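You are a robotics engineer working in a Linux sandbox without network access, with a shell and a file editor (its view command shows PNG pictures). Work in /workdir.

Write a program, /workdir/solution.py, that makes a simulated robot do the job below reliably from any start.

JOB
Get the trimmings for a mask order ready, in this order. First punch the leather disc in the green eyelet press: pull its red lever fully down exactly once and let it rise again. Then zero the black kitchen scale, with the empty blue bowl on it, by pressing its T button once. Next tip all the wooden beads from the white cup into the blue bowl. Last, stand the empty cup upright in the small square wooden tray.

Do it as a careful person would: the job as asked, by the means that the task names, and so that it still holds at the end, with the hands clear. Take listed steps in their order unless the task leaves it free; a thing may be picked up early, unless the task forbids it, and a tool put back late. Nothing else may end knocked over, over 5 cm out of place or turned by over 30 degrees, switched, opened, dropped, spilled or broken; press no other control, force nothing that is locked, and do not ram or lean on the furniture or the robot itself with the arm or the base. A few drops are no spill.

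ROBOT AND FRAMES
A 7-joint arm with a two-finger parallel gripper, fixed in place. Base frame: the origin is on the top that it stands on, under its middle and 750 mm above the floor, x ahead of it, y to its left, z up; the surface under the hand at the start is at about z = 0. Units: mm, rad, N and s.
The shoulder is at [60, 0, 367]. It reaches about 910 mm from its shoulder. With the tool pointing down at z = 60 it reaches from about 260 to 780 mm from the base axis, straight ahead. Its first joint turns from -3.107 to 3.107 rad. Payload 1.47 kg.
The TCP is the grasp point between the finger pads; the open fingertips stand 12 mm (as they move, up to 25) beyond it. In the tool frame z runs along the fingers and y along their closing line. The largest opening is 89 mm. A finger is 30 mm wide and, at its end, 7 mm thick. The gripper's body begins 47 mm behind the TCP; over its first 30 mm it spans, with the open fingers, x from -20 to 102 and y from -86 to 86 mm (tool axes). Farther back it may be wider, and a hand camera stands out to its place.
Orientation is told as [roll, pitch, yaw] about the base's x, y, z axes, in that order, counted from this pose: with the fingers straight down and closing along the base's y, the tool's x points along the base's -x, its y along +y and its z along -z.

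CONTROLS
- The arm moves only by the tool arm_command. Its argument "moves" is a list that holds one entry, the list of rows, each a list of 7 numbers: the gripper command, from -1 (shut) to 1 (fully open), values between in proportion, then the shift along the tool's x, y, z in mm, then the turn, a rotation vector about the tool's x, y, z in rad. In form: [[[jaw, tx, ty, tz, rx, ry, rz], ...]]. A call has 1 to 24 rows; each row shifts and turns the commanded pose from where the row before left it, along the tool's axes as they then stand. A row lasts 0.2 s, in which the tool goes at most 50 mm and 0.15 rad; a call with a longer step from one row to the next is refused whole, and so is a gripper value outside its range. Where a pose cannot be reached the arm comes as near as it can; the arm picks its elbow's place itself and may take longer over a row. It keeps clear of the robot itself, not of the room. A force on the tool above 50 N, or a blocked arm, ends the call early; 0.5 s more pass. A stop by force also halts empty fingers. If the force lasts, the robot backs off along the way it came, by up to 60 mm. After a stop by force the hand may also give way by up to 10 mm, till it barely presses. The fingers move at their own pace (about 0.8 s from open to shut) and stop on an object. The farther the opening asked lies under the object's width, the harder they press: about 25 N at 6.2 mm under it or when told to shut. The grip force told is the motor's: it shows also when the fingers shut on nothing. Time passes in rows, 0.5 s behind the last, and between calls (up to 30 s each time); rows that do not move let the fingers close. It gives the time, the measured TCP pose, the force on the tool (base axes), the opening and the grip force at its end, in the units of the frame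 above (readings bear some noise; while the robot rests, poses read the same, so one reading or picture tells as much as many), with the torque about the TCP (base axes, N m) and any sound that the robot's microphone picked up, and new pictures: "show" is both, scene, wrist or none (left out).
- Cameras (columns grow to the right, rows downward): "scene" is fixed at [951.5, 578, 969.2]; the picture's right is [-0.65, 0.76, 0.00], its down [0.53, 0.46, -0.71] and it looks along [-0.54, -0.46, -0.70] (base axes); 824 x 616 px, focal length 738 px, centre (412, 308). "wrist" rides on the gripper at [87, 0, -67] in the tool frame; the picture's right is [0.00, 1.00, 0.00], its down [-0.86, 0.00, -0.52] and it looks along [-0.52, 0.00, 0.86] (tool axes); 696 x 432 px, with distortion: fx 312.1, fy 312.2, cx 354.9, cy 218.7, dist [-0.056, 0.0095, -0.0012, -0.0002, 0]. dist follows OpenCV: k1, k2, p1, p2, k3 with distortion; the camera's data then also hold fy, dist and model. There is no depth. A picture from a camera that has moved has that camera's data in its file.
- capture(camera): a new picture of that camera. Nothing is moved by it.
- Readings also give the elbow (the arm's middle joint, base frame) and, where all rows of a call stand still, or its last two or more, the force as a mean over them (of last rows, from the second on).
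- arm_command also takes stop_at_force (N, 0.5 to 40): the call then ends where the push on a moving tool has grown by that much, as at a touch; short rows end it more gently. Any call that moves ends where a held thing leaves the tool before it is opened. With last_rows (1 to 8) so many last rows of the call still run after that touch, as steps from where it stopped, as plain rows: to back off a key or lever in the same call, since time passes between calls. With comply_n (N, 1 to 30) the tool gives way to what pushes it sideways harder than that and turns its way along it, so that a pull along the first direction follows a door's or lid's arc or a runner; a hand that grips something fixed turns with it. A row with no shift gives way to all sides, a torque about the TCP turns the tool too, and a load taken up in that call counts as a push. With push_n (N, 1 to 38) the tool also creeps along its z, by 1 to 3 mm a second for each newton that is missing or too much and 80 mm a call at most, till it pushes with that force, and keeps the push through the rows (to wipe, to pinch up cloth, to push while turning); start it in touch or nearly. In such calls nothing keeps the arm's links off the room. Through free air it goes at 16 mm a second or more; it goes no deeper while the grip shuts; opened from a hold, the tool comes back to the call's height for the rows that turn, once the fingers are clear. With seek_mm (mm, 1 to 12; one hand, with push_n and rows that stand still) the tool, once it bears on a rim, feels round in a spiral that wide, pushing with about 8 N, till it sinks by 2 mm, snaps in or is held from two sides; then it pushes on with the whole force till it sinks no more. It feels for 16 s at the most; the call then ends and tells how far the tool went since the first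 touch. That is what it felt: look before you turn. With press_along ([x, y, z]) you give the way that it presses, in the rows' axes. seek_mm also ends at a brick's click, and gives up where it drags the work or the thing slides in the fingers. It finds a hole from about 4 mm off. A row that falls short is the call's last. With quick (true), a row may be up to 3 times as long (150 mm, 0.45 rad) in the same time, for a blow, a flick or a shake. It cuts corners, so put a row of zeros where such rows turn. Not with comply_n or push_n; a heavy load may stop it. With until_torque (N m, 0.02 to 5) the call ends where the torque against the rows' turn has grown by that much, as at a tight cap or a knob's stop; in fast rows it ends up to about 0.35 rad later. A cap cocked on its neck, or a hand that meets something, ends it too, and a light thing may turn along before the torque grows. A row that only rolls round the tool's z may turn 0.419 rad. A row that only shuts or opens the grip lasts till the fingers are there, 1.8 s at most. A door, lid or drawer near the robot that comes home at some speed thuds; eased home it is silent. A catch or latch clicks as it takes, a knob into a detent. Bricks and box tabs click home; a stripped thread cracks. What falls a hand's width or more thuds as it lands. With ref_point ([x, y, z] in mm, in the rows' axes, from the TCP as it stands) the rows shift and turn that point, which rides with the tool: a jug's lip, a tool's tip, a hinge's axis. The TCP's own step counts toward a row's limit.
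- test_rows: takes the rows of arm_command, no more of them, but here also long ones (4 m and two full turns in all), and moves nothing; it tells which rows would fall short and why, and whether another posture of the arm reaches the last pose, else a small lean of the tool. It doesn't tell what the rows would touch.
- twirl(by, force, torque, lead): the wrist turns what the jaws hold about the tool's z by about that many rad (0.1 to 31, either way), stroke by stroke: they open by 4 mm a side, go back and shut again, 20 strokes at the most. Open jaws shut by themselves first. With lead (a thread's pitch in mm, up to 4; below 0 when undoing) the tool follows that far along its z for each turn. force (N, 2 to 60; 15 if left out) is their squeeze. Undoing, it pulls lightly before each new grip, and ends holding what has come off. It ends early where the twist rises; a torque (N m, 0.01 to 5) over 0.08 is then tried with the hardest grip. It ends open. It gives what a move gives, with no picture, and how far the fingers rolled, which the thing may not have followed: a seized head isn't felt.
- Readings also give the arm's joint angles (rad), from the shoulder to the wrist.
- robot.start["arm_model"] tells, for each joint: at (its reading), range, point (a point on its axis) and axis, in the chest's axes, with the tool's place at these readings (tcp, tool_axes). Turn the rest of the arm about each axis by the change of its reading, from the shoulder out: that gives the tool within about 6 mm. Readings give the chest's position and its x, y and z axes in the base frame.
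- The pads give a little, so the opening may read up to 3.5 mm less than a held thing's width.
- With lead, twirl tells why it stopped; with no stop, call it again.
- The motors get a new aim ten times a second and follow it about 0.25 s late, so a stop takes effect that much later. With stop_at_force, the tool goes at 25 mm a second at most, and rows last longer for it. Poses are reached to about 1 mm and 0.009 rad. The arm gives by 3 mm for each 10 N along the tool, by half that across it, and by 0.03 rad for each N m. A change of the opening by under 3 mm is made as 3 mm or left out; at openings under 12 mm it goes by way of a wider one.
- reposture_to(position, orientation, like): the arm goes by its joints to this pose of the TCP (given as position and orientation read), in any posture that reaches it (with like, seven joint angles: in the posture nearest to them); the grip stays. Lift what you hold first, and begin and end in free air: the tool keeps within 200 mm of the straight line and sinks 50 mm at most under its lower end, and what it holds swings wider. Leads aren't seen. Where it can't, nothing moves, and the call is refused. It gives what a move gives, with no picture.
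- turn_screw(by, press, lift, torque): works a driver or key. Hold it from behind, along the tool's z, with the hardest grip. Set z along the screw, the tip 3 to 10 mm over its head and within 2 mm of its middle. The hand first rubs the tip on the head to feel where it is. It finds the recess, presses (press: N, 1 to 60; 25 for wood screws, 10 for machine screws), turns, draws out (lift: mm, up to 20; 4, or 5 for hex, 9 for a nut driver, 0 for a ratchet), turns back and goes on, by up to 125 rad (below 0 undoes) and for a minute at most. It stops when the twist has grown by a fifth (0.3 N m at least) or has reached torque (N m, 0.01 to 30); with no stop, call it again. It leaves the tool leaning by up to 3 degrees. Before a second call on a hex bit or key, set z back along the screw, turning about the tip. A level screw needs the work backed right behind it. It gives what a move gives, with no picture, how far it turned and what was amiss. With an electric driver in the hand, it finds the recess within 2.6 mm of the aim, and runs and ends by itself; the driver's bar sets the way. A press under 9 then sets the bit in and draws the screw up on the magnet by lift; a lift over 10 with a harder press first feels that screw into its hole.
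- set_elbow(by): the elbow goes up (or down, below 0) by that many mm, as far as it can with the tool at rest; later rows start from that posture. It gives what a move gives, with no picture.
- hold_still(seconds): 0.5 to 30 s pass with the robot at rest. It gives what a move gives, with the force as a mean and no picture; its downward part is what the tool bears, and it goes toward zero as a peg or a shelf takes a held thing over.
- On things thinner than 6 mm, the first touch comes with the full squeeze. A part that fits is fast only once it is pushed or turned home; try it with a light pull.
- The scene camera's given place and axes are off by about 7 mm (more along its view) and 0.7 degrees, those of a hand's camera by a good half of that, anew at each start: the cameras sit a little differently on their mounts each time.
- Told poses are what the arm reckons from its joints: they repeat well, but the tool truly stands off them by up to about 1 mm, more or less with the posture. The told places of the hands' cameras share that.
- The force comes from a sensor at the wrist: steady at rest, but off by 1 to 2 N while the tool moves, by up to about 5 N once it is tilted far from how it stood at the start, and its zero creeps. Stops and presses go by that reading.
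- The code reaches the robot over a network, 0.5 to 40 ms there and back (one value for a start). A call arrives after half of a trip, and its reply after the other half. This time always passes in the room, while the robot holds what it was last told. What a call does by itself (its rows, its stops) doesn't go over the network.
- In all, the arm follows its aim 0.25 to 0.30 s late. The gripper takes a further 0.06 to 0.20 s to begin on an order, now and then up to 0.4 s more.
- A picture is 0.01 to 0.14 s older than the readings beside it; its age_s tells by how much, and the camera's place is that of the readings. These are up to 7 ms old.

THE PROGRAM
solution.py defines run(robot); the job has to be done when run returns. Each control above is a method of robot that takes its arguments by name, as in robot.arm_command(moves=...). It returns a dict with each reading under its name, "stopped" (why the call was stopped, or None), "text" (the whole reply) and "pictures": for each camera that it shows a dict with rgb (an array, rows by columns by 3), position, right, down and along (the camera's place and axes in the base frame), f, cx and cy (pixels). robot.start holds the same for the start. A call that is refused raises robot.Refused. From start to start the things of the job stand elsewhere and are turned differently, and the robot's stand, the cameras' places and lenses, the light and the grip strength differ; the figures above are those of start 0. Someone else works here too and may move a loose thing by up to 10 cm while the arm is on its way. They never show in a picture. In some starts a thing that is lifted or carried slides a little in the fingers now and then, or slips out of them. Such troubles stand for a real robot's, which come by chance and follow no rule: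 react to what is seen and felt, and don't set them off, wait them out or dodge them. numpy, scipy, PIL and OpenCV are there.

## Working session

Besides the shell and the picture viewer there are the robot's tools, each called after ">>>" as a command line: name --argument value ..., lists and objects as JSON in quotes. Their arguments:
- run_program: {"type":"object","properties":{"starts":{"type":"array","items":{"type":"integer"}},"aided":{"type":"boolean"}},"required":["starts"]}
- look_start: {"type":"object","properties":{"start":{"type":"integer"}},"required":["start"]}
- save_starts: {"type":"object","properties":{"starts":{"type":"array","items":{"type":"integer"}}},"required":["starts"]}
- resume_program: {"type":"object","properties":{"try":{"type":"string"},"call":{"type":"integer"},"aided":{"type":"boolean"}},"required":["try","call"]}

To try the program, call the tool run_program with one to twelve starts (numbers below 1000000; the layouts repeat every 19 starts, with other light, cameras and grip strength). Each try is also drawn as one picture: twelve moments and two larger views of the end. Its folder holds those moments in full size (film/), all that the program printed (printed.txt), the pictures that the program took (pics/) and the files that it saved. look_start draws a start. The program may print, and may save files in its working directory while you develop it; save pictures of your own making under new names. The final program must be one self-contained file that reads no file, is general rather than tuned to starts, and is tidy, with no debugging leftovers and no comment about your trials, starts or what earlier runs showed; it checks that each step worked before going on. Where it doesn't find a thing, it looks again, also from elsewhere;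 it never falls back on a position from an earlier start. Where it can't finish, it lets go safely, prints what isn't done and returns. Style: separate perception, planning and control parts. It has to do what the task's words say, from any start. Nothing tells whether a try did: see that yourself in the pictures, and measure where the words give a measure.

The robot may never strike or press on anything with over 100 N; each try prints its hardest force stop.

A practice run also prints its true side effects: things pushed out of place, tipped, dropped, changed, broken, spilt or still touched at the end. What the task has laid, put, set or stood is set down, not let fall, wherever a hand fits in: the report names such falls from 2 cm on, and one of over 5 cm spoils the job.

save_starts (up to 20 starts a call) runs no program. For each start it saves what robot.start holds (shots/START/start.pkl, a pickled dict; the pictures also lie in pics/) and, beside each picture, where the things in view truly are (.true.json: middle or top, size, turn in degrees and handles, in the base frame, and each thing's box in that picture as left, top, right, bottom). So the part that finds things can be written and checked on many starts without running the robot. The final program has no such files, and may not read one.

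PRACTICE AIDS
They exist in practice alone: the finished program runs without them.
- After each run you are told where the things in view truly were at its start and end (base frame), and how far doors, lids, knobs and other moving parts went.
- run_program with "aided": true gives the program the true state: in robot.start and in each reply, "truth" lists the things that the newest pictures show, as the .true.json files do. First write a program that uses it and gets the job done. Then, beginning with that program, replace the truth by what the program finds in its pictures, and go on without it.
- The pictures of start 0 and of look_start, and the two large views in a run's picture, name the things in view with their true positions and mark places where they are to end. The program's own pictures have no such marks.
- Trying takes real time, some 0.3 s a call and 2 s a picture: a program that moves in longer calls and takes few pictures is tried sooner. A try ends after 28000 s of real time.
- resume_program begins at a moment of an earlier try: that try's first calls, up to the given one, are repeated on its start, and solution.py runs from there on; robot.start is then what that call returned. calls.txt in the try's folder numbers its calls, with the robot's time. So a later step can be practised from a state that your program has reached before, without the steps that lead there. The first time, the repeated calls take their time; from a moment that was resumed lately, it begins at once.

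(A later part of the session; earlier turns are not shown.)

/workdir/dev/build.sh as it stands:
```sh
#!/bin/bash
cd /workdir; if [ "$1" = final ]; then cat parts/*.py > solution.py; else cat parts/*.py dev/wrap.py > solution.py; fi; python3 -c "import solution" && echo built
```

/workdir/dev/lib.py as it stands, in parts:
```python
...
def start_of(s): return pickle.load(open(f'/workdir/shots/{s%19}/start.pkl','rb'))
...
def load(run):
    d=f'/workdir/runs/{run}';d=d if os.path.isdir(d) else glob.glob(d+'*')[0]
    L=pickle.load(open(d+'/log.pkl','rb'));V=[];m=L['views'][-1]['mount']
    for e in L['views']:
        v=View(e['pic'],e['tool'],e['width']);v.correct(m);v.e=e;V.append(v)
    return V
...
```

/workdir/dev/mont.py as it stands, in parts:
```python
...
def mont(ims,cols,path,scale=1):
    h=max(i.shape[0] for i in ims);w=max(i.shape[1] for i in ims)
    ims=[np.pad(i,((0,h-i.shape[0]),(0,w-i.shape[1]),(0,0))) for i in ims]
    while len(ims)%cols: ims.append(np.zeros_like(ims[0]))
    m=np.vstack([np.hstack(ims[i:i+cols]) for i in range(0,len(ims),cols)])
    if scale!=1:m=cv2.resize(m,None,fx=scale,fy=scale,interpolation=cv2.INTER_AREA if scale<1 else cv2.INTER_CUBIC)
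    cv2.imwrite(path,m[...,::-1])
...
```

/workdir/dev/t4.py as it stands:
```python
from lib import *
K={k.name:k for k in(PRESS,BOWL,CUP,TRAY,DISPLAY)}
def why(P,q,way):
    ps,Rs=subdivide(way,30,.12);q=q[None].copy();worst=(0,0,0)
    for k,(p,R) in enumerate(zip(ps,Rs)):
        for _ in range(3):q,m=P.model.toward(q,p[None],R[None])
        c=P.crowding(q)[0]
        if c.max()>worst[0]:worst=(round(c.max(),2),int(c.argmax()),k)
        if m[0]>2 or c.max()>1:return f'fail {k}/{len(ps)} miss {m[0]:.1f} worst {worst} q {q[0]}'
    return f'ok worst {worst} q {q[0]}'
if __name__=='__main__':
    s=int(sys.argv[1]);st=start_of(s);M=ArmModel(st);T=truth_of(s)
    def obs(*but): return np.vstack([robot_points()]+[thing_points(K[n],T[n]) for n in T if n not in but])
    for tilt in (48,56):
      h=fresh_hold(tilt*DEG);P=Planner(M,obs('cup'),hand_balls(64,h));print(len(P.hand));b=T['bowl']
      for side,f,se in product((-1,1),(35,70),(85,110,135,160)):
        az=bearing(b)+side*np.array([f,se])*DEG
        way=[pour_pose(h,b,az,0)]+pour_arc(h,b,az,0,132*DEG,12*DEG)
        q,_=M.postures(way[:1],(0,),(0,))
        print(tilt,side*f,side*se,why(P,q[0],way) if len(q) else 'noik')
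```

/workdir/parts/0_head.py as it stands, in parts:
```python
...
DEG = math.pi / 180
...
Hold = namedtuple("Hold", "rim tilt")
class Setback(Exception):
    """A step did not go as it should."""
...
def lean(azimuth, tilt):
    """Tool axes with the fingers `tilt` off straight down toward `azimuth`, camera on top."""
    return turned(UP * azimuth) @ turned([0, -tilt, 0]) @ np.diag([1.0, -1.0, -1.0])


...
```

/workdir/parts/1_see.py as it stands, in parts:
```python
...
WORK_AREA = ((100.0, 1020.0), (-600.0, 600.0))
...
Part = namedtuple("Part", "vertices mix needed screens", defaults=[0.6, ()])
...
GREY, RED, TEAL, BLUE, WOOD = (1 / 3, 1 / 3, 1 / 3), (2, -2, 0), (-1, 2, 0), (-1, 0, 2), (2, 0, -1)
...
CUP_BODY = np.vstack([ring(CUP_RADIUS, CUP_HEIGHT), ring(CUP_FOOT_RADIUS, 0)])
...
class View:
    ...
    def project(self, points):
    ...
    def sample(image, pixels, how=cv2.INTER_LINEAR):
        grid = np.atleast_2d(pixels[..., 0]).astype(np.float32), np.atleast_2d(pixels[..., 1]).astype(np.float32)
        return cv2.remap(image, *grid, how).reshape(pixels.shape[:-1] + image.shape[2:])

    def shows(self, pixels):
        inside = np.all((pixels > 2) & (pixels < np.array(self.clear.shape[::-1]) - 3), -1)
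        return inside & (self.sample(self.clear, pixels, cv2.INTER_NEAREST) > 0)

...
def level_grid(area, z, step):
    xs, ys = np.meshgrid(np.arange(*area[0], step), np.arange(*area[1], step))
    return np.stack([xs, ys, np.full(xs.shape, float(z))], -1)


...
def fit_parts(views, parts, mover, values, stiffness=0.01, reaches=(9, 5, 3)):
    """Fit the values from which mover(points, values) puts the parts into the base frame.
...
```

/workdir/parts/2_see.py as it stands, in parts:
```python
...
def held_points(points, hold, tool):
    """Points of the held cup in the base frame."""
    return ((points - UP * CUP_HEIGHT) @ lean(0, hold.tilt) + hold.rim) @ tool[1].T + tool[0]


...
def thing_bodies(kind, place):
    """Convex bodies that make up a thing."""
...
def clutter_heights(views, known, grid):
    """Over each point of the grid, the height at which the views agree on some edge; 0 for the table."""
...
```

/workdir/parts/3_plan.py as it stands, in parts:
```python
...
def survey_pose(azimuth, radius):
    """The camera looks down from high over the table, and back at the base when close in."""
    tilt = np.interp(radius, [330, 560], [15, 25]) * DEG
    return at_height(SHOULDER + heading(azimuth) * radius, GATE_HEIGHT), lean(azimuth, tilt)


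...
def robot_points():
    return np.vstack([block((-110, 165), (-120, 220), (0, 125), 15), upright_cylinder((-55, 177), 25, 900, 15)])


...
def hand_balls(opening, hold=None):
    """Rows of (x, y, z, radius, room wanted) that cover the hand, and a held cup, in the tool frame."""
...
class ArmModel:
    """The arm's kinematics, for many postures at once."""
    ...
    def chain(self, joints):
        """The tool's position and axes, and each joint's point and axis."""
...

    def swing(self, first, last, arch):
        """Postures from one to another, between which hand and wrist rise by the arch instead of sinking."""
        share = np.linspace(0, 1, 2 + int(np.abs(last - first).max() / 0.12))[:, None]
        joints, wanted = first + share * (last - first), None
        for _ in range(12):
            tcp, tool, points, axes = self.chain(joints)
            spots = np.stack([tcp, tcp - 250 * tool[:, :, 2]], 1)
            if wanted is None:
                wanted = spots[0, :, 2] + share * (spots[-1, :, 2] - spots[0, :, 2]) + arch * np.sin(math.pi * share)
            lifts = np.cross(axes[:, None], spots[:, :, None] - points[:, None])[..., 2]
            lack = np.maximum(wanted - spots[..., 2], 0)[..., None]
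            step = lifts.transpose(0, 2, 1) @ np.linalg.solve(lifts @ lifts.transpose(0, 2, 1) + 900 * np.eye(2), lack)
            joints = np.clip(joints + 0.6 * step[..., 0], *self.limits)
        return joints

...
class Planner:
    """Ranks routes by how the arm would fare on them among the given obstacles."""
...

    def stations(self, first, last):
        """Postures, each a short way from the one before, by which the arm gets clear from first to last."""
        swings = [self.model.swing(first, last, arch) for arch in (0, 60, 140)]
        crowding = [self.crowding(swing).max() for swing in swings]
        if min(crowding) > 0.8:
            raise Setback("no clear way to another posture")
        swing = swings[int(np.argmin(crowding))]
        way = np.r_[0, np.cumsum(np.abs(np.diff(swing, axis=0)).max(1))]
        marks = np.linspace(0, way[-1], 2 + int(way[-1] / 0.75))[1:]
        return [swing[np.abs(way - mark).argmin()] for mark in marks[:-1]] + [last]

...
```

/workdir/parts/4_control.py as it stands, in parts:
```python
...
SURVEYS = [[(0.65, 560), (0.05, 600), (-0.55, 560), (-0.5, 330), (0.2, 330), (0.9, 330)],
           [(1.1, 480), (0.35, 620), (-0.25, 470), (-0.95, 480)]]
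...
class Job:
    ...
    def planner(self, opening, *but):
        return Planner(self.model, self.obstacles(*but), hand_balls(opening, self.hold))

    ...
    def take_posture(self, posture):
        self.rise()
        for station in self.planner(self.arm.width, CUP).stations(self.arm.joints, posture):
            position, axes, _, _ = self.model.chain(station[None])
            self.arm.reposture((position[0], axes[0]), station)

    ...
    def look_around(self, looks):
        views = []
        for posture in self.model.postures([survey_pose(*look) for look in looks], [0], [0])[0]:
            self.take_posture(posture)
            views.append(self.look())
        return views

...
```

View /workdir/pics/m.png

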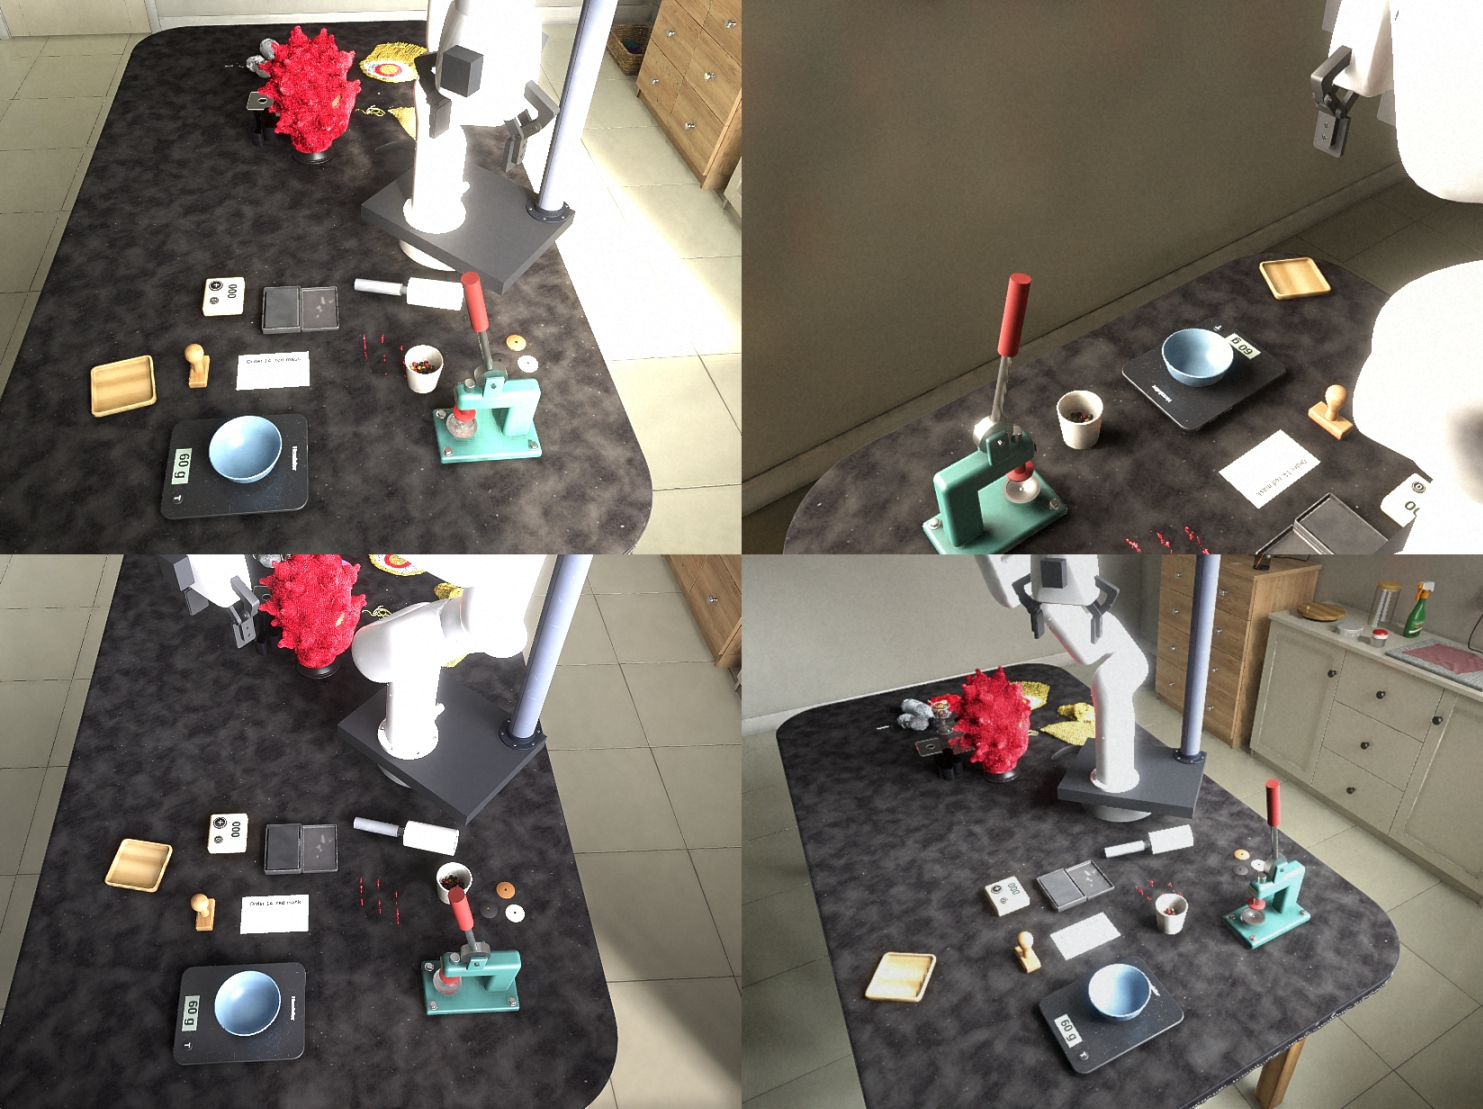

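```bash
cd /workdir && python3 - <<'E'
import re
p='parts/3_plan.py';s=open(p).read()
s=s.replace('''    def swing(self, first, last, arch):
        """Postures from one to another, between which hand and wrist rise by the arch instead of sinking."""
        share = np.linspace(0, 1, 2 + int(np.abs(last - first).max() / 0.12))[:, None]
        joints, wanted = first + share * (last - first), None
''','''    def swing(self, first, last, arch, stoop):
        """Postures from one to another, between which hand and wrist rise by the arch instead of sinking.

        The upper arm stoops forward on the way, which takes the elbow off what stands behind it.
        """
        share = np.linspace(0, 1, 2 + int(np.abs(last - first).max() / 0.12))[:, None]
        joints, wanted = first + share * (last - first), None
        joints[:, [1, 3]] += stoop * np.sqrt(np.abs(np.sin(math.pi * share))) * [1, -1]
''')
s=s.replace('''        swings = [self.model.swing(first, last, arch) for arch in (0, 60, 140)]
        crowding = [self.crowding(swing).max() for swing in swings]
        if min(crowding) > 0.8:
            raise Setback("no clear way to another posture")
''','''        swings = [self.model.swing(first, last, *bend) for bend in product((0, 60, 140), (0, 0.25, 0.5))]
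        crowding = [np.max(near - near[[0, -1]].max(0) * 0.3) for near in map(self.crowding, swings)]
        if min(crowding) > 0.8:
            raise Setback("no clear way to another posture")
''')
s=s.replace('''    def stations(self, first, last):''','''    def easiest(self, pose):
        """The posture for a pose that has the most room, with the elbow up if that makes no difference."""
        postures = self.model.postures([pose], (0, -0.6, 0.6), [0])[0]
        return postures[np.argmin(self.crowding(postures).max(1) + 0.1 * np.abs(postures[:, 2]))]

    def stations(self, first, last):''')
open(p,'w').write(s)
p='parts/4_control.py';s=open(p).read()
s=s.replace('''        for posture in self.model.postures([survey_pose(*look) for look in looks], [0], [0])[0]:
            self.take_posture(posture)
''','''        for look in looks:
            self.take_posture(self.planner(self.arm.width).easiest(survey_pose(*look)))
''')
open(p,'w').write(s)
E
cat > dev/t12.py <<'E'
from t4 import *
for s in range(19):
    st=start_of(s);M=ArmModel(st);P=Planner(M,robot_points(),hand_balls(89))
    q=np.array(st['joint angles']);Q=[P.easiest(survey_pose(*l)) for l in SURVEYS[0]+SURVEYS[1]]
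    out=[]
    for p in Q:
        S=P.stations(q,p);path=np.vstack([np.linspace(a,b,10) for a,b in zip([q]+S,S)])
        out.append((len(S),round(float(P.crowding(path).max()),2),int(M.chain(path)[0][:,2].min())));q=p
    print(s,out if s==0 else out[0])
    if s==0:print(np.array(Q))
E
python3 dev/t12.py 2>&1 | sed 's/np.float64//g'
```

```text
0 [(4, 0.0, 500), (1, 0.0, 500), (1, 0.0, 500), (2, 0.58, 499), (1, 0.58, 499), (1, 0.0, 500), (1, 0.0, 499), (1, 0.0, 499), (1, 0.0, 499), (1, 0.0, 499)]
[[ 0.65 -0.05  0.    1.76 -0.    1.    0.  ]
 [ 0.05  0.09  0.    1.6  -0.    1.02  0.  ]
 [-0.55 -0.05  0.    1.76 -0.    1.    0.  ]
 [-0.19 -0.71 -0.19  2.21 -0.16  1.37  0.16]
 [ 0.2  -0.69  0.    2.22  0.    1.35  0.  ]
 [ 0.9  -0.69  0.    2.22  0.    1.35  0.  ]
 [ 1.1  -0.28  0.    1.96  0.    1.08  0.  ]
 [ 0.35  0.16  0.    1.51 -0.    1.04  0.  ]
 [-0.25 -0.31  0.    1.98  0.    1.1   0.  ]
 [-0.95 -0.28  0.    1.96  0.    1.08  0.  ]]
1 (4, 0.0, 500)
2 (3, 0.0, 500)
3 (4, 1.0, 500)
4 (4, 0.0, 499)
5 (4, 0.0, 499)
6 (4, 0.0, 499)
7 (4, 0.0, 499)
8 (4, 0.08, 499)
9 (4, 0.0, 500)
10 (4, 0.0, 499)
11 (4, 0.0, 500)
12 (4, 0.0, 500)
13 (4, 0.0, 499)
14 (4, 0.0, 500)
15 (3, 0.0, 500)
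16 (4, 0.0, 498)
17 (4, 0.0, 499)
18 (4, 0.0, 499)
```

```bash
cd /workdir && python3 - <<'E'
p='parts/3_plan.py';s=open(p).read()
s=s.replace("np.max(near - near[[0, -1]].max(0) * 0.3)","np.max(near - np.maximum(near[[0, -1]].max(0) - 0.6, 0))")
s=s.replace("(0, -0.6, 0.6), [0])[0]\n        return postures","(0, -0.7, 0.7, -1.4, 1.4), [0])[0]\n        return postures")
open(p,'w').write(s)
E
python3 dev/t12.py 2>&1 | sed 's/np.float64//g' | sed -n '1,5p;14p'; dev/build.sh
```

```text
0 [(4, 0.0, 500), (1, 0.0, 500), (1, 0.0, 500), (4, 0.0, 472), (4, 0.0, 477), (1, 0.0, 500), (1, 0.0, 499), (1, 0.0, 499), (1, 0.0, 499), (1, 0.0, 499)]
[[ 0.65 -0.05  0.    1.76 -0.    1.    0.  ]
 [ 0.05  0.09  0.    1.6  -0.    1.02  0.  ]
 [-0.55 -0.05  0.    1.76 -0.    1.    0.  ]
 [ 1.5   0.97 -2.56  2.17  0.64  1.62 -0.63]
3 (4, 1.0, 500)
built
```

>>> run_program --starts '[3,6,7,11,13,15]' --aided true

```text
start 3: the program ran to its end; ended at 162 s after 86 calls; force stops 0; side effects: none; picture: runs/010_start3/film.png
truly, at the start (base frame, mm): press lever middle [500.0, 254.0, 224.0], turned to -0.0 degrees (shut 0.0, open 65.0); kitchen scale tare button middle [585.0, -206.0, 19.0], slid to -0.0 (shut 0.0, open 2.0); bead cup middle [551.0, 107.0, 30.0], turned -65.0 degrees; sorting bowl middle [530.0, -102.0, 41.0], turned 0.0 degrees; wooden tray top [610.0, -428.0, 4.0], turned 152.0 degrees
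truly, at the end (base frame, mm): press lever middle [500.0, 254.0, 224.0], turned to -0.0 degrees (shut 0.0, open 65.0); kitchen scale tare button middle [585.0, -206.0, 19.0], slid to -0.0 (shut 0.0, open 2.0); bead cup middle [611.0, -427.0, 34.0], turned -168.0 degrees; sorting bowl middle [530.0, -102.0, 41.0], turned 0.0 degrees; wooden tray top [610.0, -428.0, 4.0], turned 152.0 degrees
truly, parts that move: press lever turns from 0 (shut) to 65 (open) degrees: -0 at the start, -0 to 65 on the way, -0 at the end; kitchen scale tare button slides from 0 (shut) to 2 (open) mm: -0 at the start, -0 to 1.5 on the way, -0 at the end; press ram slides from 0 (shut) to 24 (open) mm: -0 at the start, -0 to 23.5 on the way, -0 at the end; roll of sticky tape turns from 0 (shut) to 360 (open) degrees: 0 at the start, 0 to 0 on the way, 0 at the end; zero key slides from 0 (shut) to 2 (open) mm: -0 at the start, -0 to -0 on the way, -0 at the end; count key slides from 0 (shut) to 2 (open) mm: -0 at the start, -0 to -0 on the way, -0 at the end

start 6: the program ran to its end; ended at 170 s after 86 calls; force stops 0; side effects: none; picture: runs/010_start6/film.png
truly, at the start (base frame, mm): press lever middle [421.0, 357.0, 224.0], turned to -0.0 degrees (shut 0.0, open 65.0); kitchen scale tare button middle [807.0, 91.0, 19.0], slid to -0.0 (shut 0.0, open 2.0); bead cup middle [316.0, 259.0, 30.0], turned -150.0 degrees; sorting bowl middle [694.0, 126.0, 41.0], turned 45.0 degrees; wooden tray top [899.0, -26.0, 4.0], turned -54.0 degrees
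truly, at the end (base frame, mm): press lever middle [421.0, 357.0, 224.0], turned to -0.0 degrees (shut 0.0, open 65.0); kitchen scale tare button middle [807.0, 91.0, 19.0], slid to -0.0 (shut 0.0, open 2.0); bead cup middle [889.0, -27.0, 34.0], turned 104.0 degrees; sorting bowl middle [694.0, 126.0, 41.0], turned 45.0 degrees; wooden tray top [899.0, -26.0, 4.0], turned -54.0 degrees
truly, parts that move: press lever turns from 0 (shut) to 65 (open) degrees: -0 at the start, -0 to 65 on the way, -0 at the end; kitchen scale tare button slides from 0 (shut) to 2 (open) mm: -0 at the start, -0 to 1.4 on the way, -0 at the end; press ram slides from 0 (shut) to 24 (open) mm: -0 at the start, -0 to 23.5 on the way, -0 at the end; roll of sticky tape turns from 0 (shut) to 360 (open) degrees: 0 at the start, 0 to 0 on the way, 0 at the end; zero key slides from 0 (shut) to 2 (open) mm: -0 at the start, -0 to -0 on the way, -0 at the end; count key slides from 0 (shut) to 2 (open) mm: -0 at the start, -0 to -0 on the way, -0 at the end

start 7: the program ran to its end; ended at 163 s after 87 calls; force stops 0; side effects: none; picture: runs/010_start7/film.png
truly, at the start (base frame, mm): press lever middle [386.0, 392.0, 224.0], turned to -0.0 degrees (shut 0.0, open 65.0); kitchen scale tare button middle [771.0, 126.0, 19.0], slid to -0.0 (shut 0.0, open 2.0); bead cup middle [238.0, 269.0, 30.0], turned 163.0 degrees; sorting bowl middle [659.0, 161.0, 41.0], turned 45.0 degrees; wooden tray top [612.0, -225.0, 4.0], turned -58.0 degrees
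truly, at the end (base frame, mm): press lever middle [386.0, 392.0, 224.0], turned to -0.0 degrees (shut 0.0, open 65.0); kitchen scale tare button middle [771.0, 126.0, 19.0], slid to -0.0 (shut 0.0, open 2.0); bead cup middle [613.0, -224.0, 34.0], turned 95.0 degrees; sorting bowl middle [659.0, 161.0, 41.0], turned 45.0 degrees; wooden tray top [612.0, -225.0, 4.0], turned -58.0 degrees
truly, parts that move: press lever turns from 0 (shut) to 65 (open) degrees: -0 at the start, -0 to 65 on the way, -0 at the end; kitchen scale tare button slides from 0 (shut) to 2 (open) mm: -0 at the start, -0 to 1.5 on the way, -0 at the end; press ram slides from 0 (shut) to 24 (open) mm: -0 at the start, -0 to 23.5 on the way, -0 at the end; roll of sticky tape turns from 0 (shut) to 360 (open) degrees: 0 at the start, 0 to 0 on the way, 0 at the end; zero key slides from 0 (shut) to 2 (open) mm: -0 at the start, -0 to -0 on the way, -0 at the end; count key slides from 0 (shut) to 2 (open) mm: -0 at the start, -0 to -0 on the way, -0 at the end

start 11: the program ran to its end; ended at 170 s after 90 calls; force stops 0; side effects: none; picture: runs/010_start11/film.png
truly, at the start (base frame, mm): press lever middle [386.0, 392.0, 224.0], turned to -0.0 degrees (shut 0.0, open 65.0); kitchen scale tare button middle [771.0, 126.0, 19.0], slid to -0.0 (shut 0.0, open 2.0); bead cup middle [586.0, 308.0, 30.0], turned 153.0 degrees; sorting bowl middle [659.0, 161.0, 41.0], turned 45.0 degrees; wooden tray top [870.0, -74.0, 4.0], turned -27.0 degrees
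truly, at the end (base frame, mm): press lever middle [386.0, 392.0, 224.0], turned to -0.0 degrees (shut 0.0, open 65.0); kitchen scale tare button middle [771.0, 126.0, 19.0], slid to -0.0 (shut 0.0, open 2.0); bead cup middle [862.0, -71.0, 34.0], turned 118.0 degrees; sorting bowl middle [695.0, 127.0, 41.0], turned 44.0 degrees; wooden tray top [870.0, -74.0, 4.0], turned -27.0 degrees
truly, parts that move: press lever turns from 0 (shut) to 65 (open) degrees: -0 at the start, -0 to 65 on the way, -0 at the end; kitchen scale tare button slides from 0 (shut) to 2 (open) mm: -0 at the start, -0 to 1.4 on the way, -0 at the end; press ram slides from 0 (shut) to 24 (open) mm: -0 at the start, -0 to 23.5 on the way, -0 at the end; roll of sticky tape turns from 0 (shut) to 360 (open) degrees: 0 at the start, 0 to 0 on the way, 0 at the end; zero key slides from 0 (shut) to 2 (open) mm: -0 at the start, -0 to -0 on the way, -0 at the end; count key slides from 0 (shut) to 2 (open) mm: -0 at the start, -0 to -0 on the way, -0 at the end

start 13: the program ran to its end; ended at 169 s after 88 calls; force stops 0; side effects: none; picture: runs/010_start13/film.png
truly, at the start (base frame, mm): press lever middle [500.0, 254.0, 224.0], turned to -0.0 degrees (shut 0.0, open 65.0); kitchen scale tare button middle [585.0, -206.0, 19.0], slid to -0.0 (shut 0.0, open 2.0); bead cup middle [419.0, 196.0, 30.0], turned -52.0 degrees; sorting bowl middle [530.0, -102.0, 41.0], turned 0.0 degrees; wooden tray top [620.0, -317.0, 4.0], turned -43.0 degrees
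truly, at the end (base frame, mm): press lever middle [500.0, 254.0, 224.0], turned to -0.0 degrees (shut 0.0, open 65.0); kitchen scale tare button middle [585.0, -206.0, 19.0], slid to -0.0 (shut 0.0, open 2.0); bead cup middle [617.0, -319.0, 34.0], turned -110.0 degrees; sorting bowl middle [530.0, -102.0, 41.0], turned 0.0 degrees; wooden tray top [620.0, -317.0, 4.0], turned -43.0 degrees
truly, parts that move: press lever turns from 0 (shut) to 65 (open) degrees: -0 at the start, -0 to 65 on the way, -0 at the end; kitchen scale tare button slides from 0 (shut) to 2 (open) mm: -0 at the start, -0 to 1.5 on the way, -0 at the end; press ram slides from 0 (shut) to 24 (open) mm: -0 at the start, -0 to 23.5 on the way, -0 at the end; roll of sticky tape turns from 0 (shut) to 360 (open) degrees: 0 at the start, 0 to 0 on the way, 0 at the end; zero key slides from 0 (shut) to 2 (open) mm: -0 at the start, -0 to -0 on the way, -0 at the end; count key slides from 0 (shut) to 2 (open) mm: -0 at the start, -0 to -0 on the way, -0 at the end

start 15: the program ran to its end; ended at 165 s after 85 calls; force stops 0; side effects: none; picture: runs/010_start15/film.png
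truly, at the start (base frame, mm): press lever middle [386.0, 392.0, 224.0], turned to -0.0 degrees (shut 0.0, open 65.0); kitchen scale tare button middle [771.0, 127.0, 19.0], slid to -0.0 (shut 0.0, open 2.0); bead cup middle [506.0, 343.0, 30.0], turned 7.0 degrees; sorting bowl middle [659.0, 161.0, 41.0], turned 45.0 degrees; wooden tray top [680.0, -223.0, 4.0], turned 112.0 degrees; press ram middle [396.0, 382.0, 109.0], slid to -0.0 (shut 0.0, open 24.0)
truly, at the end (base frame, mm): press lever middle [386.0, 392.0, 224.0], turned to -0.0 degrees (shut 0.0, open 65.0); kitchen scale tare button middle [771.0, 127.0, 19.0], slid to -0.0 (shut 0.0, open 2.0); bead cup middle [679.0, -224.0, 34.0], turned -43.0 degrees; sorting bowl middle [659.0, 161.0, 41.0], turned 45.0 degrees; wooden tray top [680.0, -223.0, 4.0], turned 112.0 degrees
truly, parts that move: press lever turns from 0 (shut) to 65 (open) degrees: -0 at the start, -0 to 65 on the way, -0 at the end; kitchen scale tare button slides from 0 (shut) to 2 (open) mm: -0 at the start, -0 to 1.5 on the way, -0 at the end; press ram slides from 0 (shut) to 24 (open) mm: -0 at the start, -0 to 23.5 on the way, -0 at the end; roll of sticky tape turns from 0 (shut) to 360 (open) degrees: 0 at the start, 0 to 0 on the way, 0 at the end; zero key slides from 0 (shut) to 2 (open) mm: -0 at the start, -0 to -0 on the way, -0 at the end; count key slides from 0 (shut) to 2 (open) mm: -0 at the start, -0 to -0 on the way, -0 at the end
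```

```bash
cd /workdir && grep -E "note|reads_zero|beads|SETBACK|hold|STOP|grip plan" runs/010_start11/events.txt | cut -c1-150; for s in 3 6 7 13 15; do echo $s $(grep -E "reads_zero|beads|SETBACK" runs/010_start$s/events.txt | tr -s ' \n' ' ') nohold $(grep -c "hold None" runs/010_start$s/events.txt); done
```

```text
  note press [375.68 403.     5.48]
  note bowl [656.66 160.83   0.01]
  note scale's display [730.53  85.99   5.49]
  note cup [583.86 306.75  -0.  ]
  note tray [866.44 -74.51   1.1 ]
  note press [375.66 402.37   5.48]
  move touch<pull_lever t 55.2 p [506.1 270.  192.8] q [ 0.1   0.83 -0.03  1.72  1.24  1.69 -1.07] F [-1.5, 3.0, 1.8] w 34.4 {'stop_at_force': 13} STO
  note bowl [658.47 159.71   0.06]
  note scale's display [731.37  86.63   5.5 ]
  note scale's display [731.89  86.27   5.5 ]
  move touch<zero_scale t 80.0 p [775.6 122.4  48. ] q [ 0.21  1.06 -0.04  1.46  0.16  0.13 -0.12] F [0.4, -0.1, 1.3] w 0.0 {'stop_at_force': 6} STOP 
  reads_zero None
  grip plan (np.float64(0.66), array([45., 56.]), array([-1.39,  0.51,  1.96,  2.19, -0.62,  0.24,  0.13]), array([-0.05,  1.17,  0.48,  2.07, -0.29, 
  note cup [585.04 307.4   -0.02]
  hold (array([ 2.13, -2.23, 19.54]), 56.0)
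  view 14 look<check_hold<pour
  hold (array([ 2.52, -0.44, 19.39]), 56.0)
  beads True
  view 15 look<check_hold<pour
  hold (array([ 2.64, -0.51, 19.37]), 56.0)
  beads True
  view 16 look<check_hold<pour
  hold (array([ 3.19, -0.61, 19.84]), 56.0)
  beads True
  note bowl [696.03 126.27   0.01]
  view 17 look<check_hold<pour
  hold (array([ 2.34, -0.55, 18.99]), 56.0)
  beads True
  view 18 look<check_hold<pour
  hold None
  beads True
  note bowl [696.15 125.82  -0.  ]
  view 19 look<check_hold<pour
  hold (array([ 4.55, -0.56, 18.57]), 56.0)
  beads True
  view 20 look<check_hold<pour
  hold (array([ 4.28, -0.62, 16.82]), 56.0)
  beads True
  view 21 look<check_hold<pour
  hold None
  beads False
  view 22 look<check_hold<pour
  hold (array([ 3.63, -0.4 , 17.39]), 56.0)
  beads False
  view 23 look<check_hold<stand_cup
  hold (array([ 3.38, -0.38, 17.48]), 56.0)
  beads False
  note tray [866.34 -74.74   1.11]
  view 24 look<check_hold<stand_cup
  hold (array([ 3.29, -0.21, 17.35]), 56.0)
  beads False
  view 25 look<check_hold<stand_cup
  hold (array([ 3.63,  0.01, 17.53]), 56.0)
  beads False
  move touch<stand_cup t 164.3 p [859.7 -72.1  44.6] q [-0.47  1.52  0.61  1.1  -0.33 -0.23 -0.51] F [-0.7, -0.2, -0.8] w 64.0 {'stop_at_force': 3} ST
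  note cup [861.86 -70.7    1.14]
3 reads_zero True beads True beads True beads True beads True beads True beads False beads False beads False beads False beads False nohold 0
6 reads_zero True beads True beads True beads True beads True beads True beads False beads False beads False beads False beads False nohold 10
7 reads_zero True beads True beads True beads True beads True beads True beads False beads False beads False beads False beads False nohold 0
13 reads_zero True beads True beads True beads True beads True beads False beads False beads True beads True beads True beads True nohold 8
15 reads_zero True beads True beads True beads True beads True beads True beads False beads False beads False beads False beads False nohold 0
```

View /workdir/runs/010_start11/film.png

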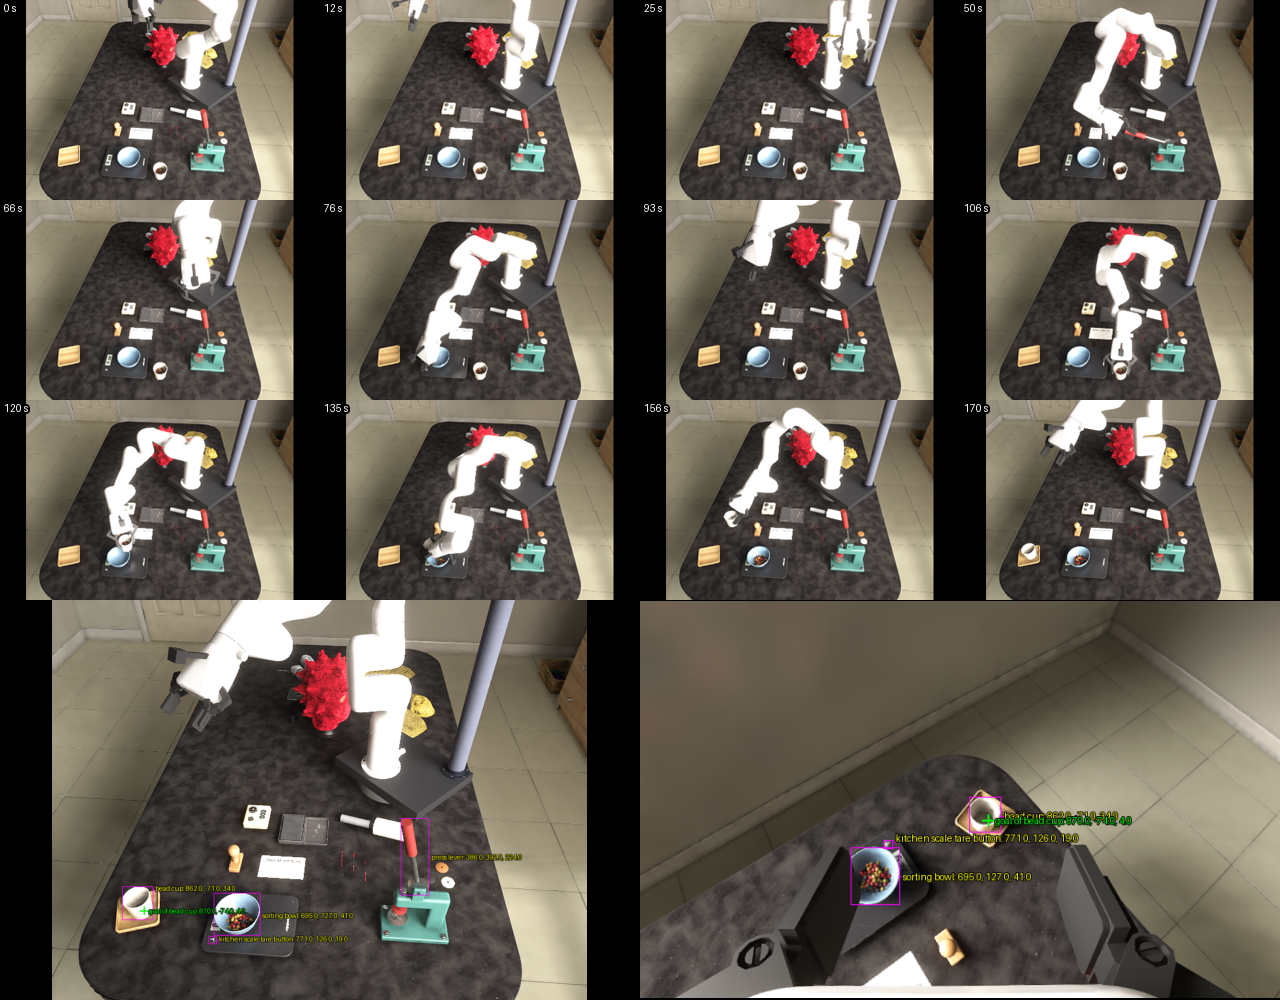

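```bash
cd /workdir/dev && cat > t13.py <<'E'
from t4 import *
ims=[]
for r,idx in (('010_start11',[11,16,20]),('010_start13',[14,19,22]),('010_start6',[14,18,21])):
    V=load(r)
    for i in idx:
        v=V[i];im=np.ascontiguousarray(v.rgb.astype(np.uint8));cv2.putText(im,f"{r[4:]} {i} {v.e['who'][:25]}",(5,25),0,.7,(0,255,0),2)
        if v.e['hold']:
            h=Hold(*v.e['hold'])
            for p in v.project(held_points(CUP_BODY,h,v.tool)):cv2.circle(im,tuple(int(x) for x in p),1,(255,0,0),-1)
        ims.append(im)
mont(ims,3,'/workdir/pics/m.png',.75)
E
python3 t13.py
```

```text
(no output)
```

View /workdir/pics/m.png

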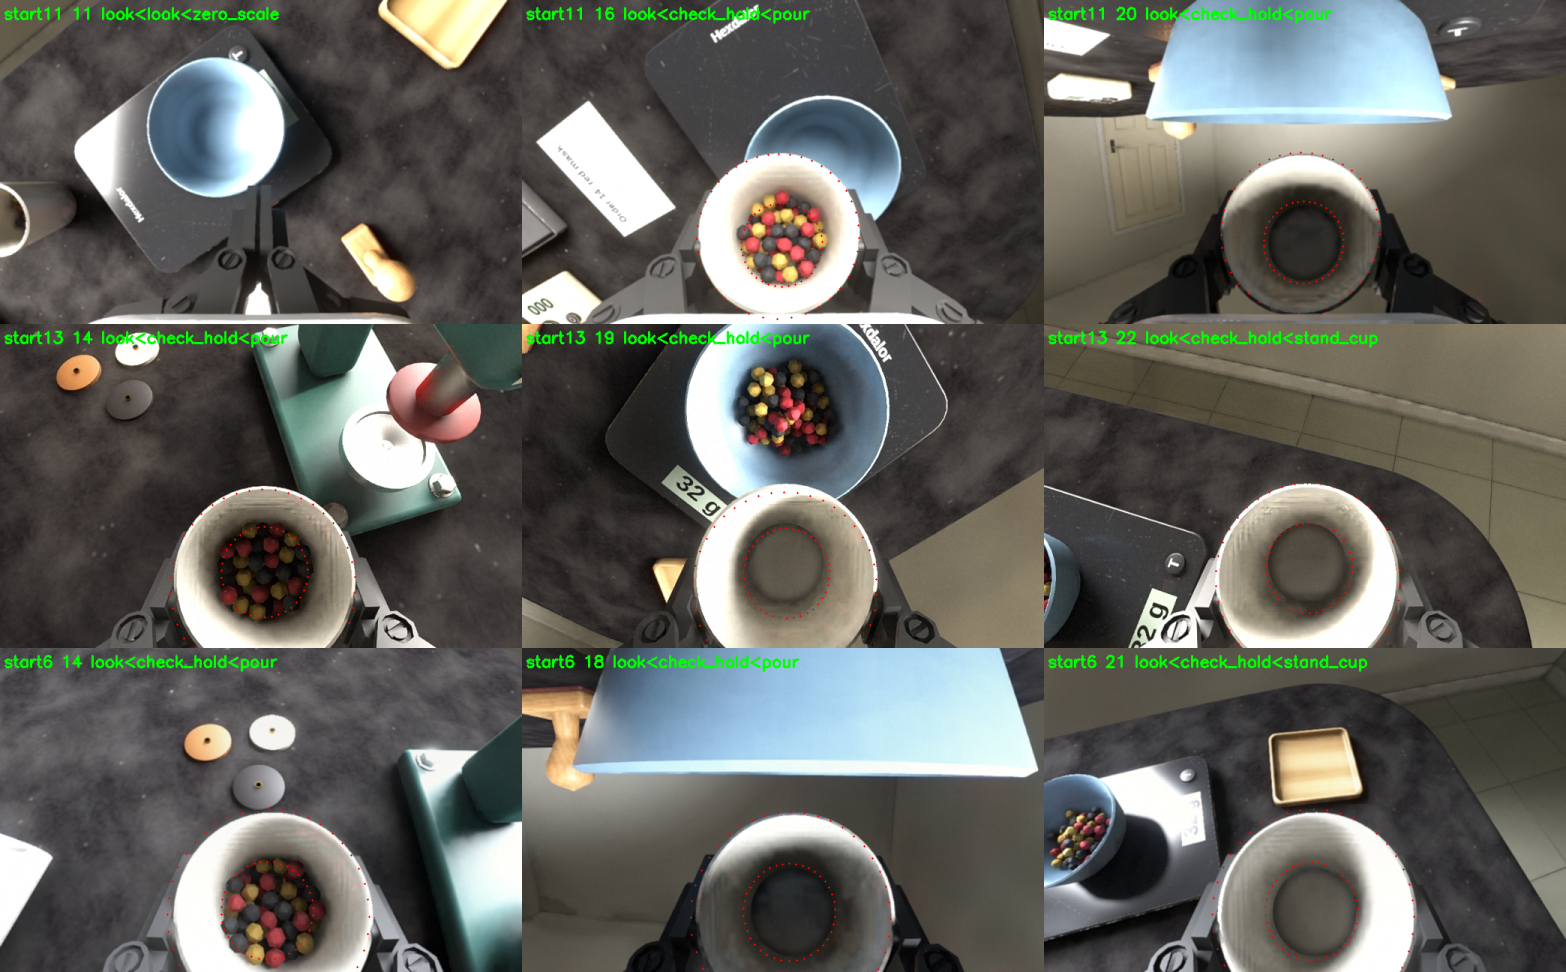

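```bash
cd /workdir/dev && cat > t13.py <<'E'
from t4 import *
ims=[]
for r,idx in (('010_start11',[9,10]),('010_start13',[9,10,11]),('010_start6',[10])):
    V=load(r)
    for i in idx:
        v=V[i];im=np.ascontiguousarray(v.rgb.astype(np.uint8));cv2.putText(im,f"{r[4:]} {i} {v.e['t']}",(5,25),0,.7,(0,255,0),2)
        ims.append(im)
mont(ims,3,'/workdir/pics/m.png',.7)
for r in ('010_start6','010_start13'):
  V=load(r)
  for v in V:
    if v.e['hold']:
        h=Hold(*v.e['hold'])
        rim,sup=fit_parts([v],[Part(CUP_BODY,GREY,0.4)],lambda p,x:held_points(p,Hold(x,h.tilt),v.tool),h.rim,reaches=(24,12,6,3))
        print(r,lean(0,h.tilt)@rim,sup,round(h.tilt/DEG),v.opening)
E
python3 t13.py
```

```text
010_start6 [ 2.17 -1.5  19.14] [0.54] 56 63.6
010_start6 [ 1.91 -1.07 19.38] [0.54] 56 63.6
010_start6 [ 2.65 -1.11 19.33] [0.17] 56 63.6
010_start6 [-0.12 -0.66 26.77] [0.25] 56 63.6
010_start6 [ 1.07 -2.21 22.82] [0.5] 56 63.6
010_start6 [ 2.75 -1.38 19.32] [0.29] 56 63.6
010_start6 [ 2.87 -1.42 18.4 ] [0.54] 56 63.6
010_start6 [ 2.72 -1.18 18.48] [0.54] 56 63.6
010_start6 [ 2.74 -1.11 19.07] [0.54] 56 63.6
010_start6 [ 3.03 -1.08 18.62] [0.46] 56 63.6
010_start13 [ 5.02 -0.45 18.84] [0.58] 48 63.5
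010_start13 [ 5.07 -0.36 19.49] [0.5] 48 63.5
010_start13 [ 7.09 -1.37 14.67] [0.5] 48 63.5
010_start13 [ 6.55 -0.07 21.77] [0.54] 48 63.5
010_start13 [ 3.  0. 20.] [0.] 48 63.5
010_start13 [ 6.47 -0.29 20.65] [0.46] 48 63.5
010_start13 [ 5.58  0.11 19.47] [0.58] 48 63.5
010_start13 [ 5.56 -0.41 20.75] [0.62] 48 63.5
010_start13 [ 5.73 -0.02 20.5 ] [0.62] 48 63.5
010_start13 [ 5.27  0.04 20.4 ] [0.54] 48 63.5
```

View /workdir/pics/m.png

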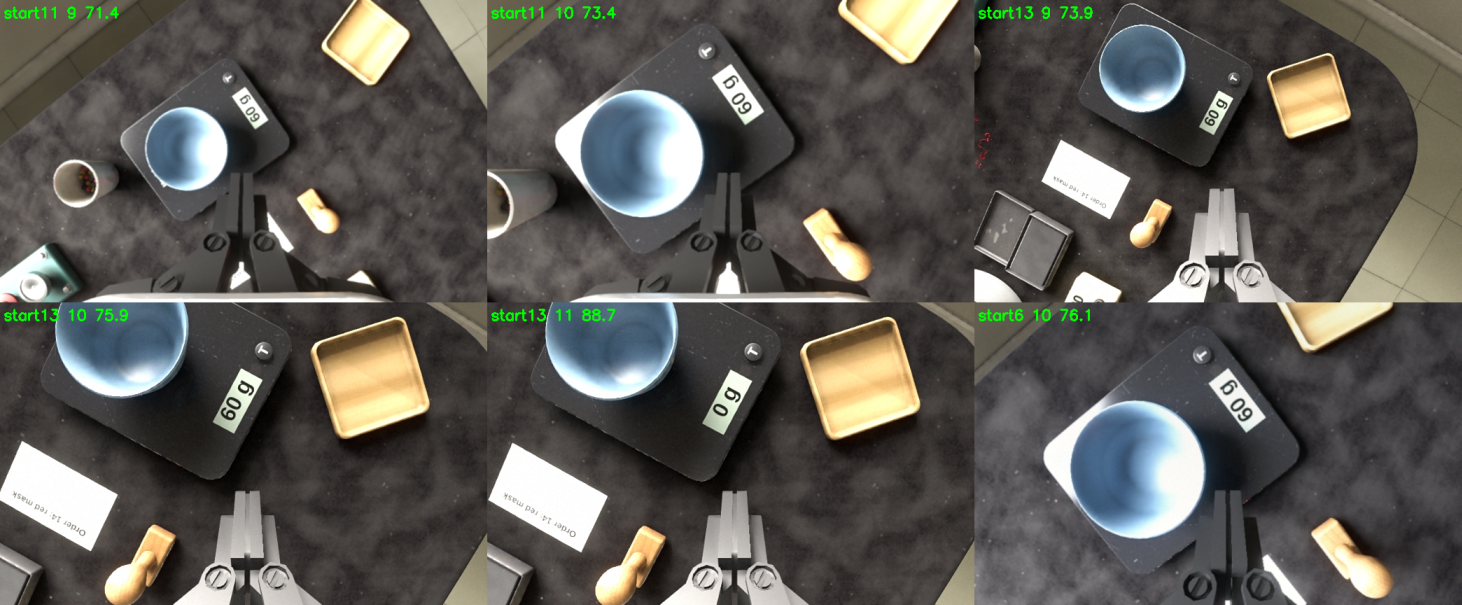

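```bash
cd /workdir/dev && cat > t14.py <<'E'
from t4 import *
ims=[]
for r in sys.argv[1:]:
    V=load(r);S=V[:7];pl=V[7].e['places']
    known=[b for n in pl for b in thing_bodies(K[n],pl[n])]
    grid=level_grid(WORK_AREA,0,3.0);t=time.time()
    H=clutter_heights(S,known,grid);print(r,round(time.time()-t,1))
    tops=[];
    for v in S:
        px=v.project(grid);tops.append(np.where(v.shows(px)[...,None],v.sample(v.rgb,px),np.nan))
    top=np.nan_to_num(np.nanmedian(tops,0)).astype(np.uint8)
    col=cv2.applyColorMap(np.clip(H*2.8,0,255).astype(np.uint8),cv2.COLORMAP_JET)[...,::-1]
    im=np.where(H[...,None]>0,col,top//2+20);ims.append(np.ascontiguousarray(im[::-1].astype(np.uint8)))
mont(ims,3,'/workdir/pics/m.png',1.5)
E
python3 -W ignore t14.py 010_start3 010_start6 010_start7 010_start11 010_start13 010_start15
```

```text
010_start3 1.4
010_start6 1.5
010_start7 1.4
010_start11 1.3
010_start13 1.4
010_start15 1.5
```

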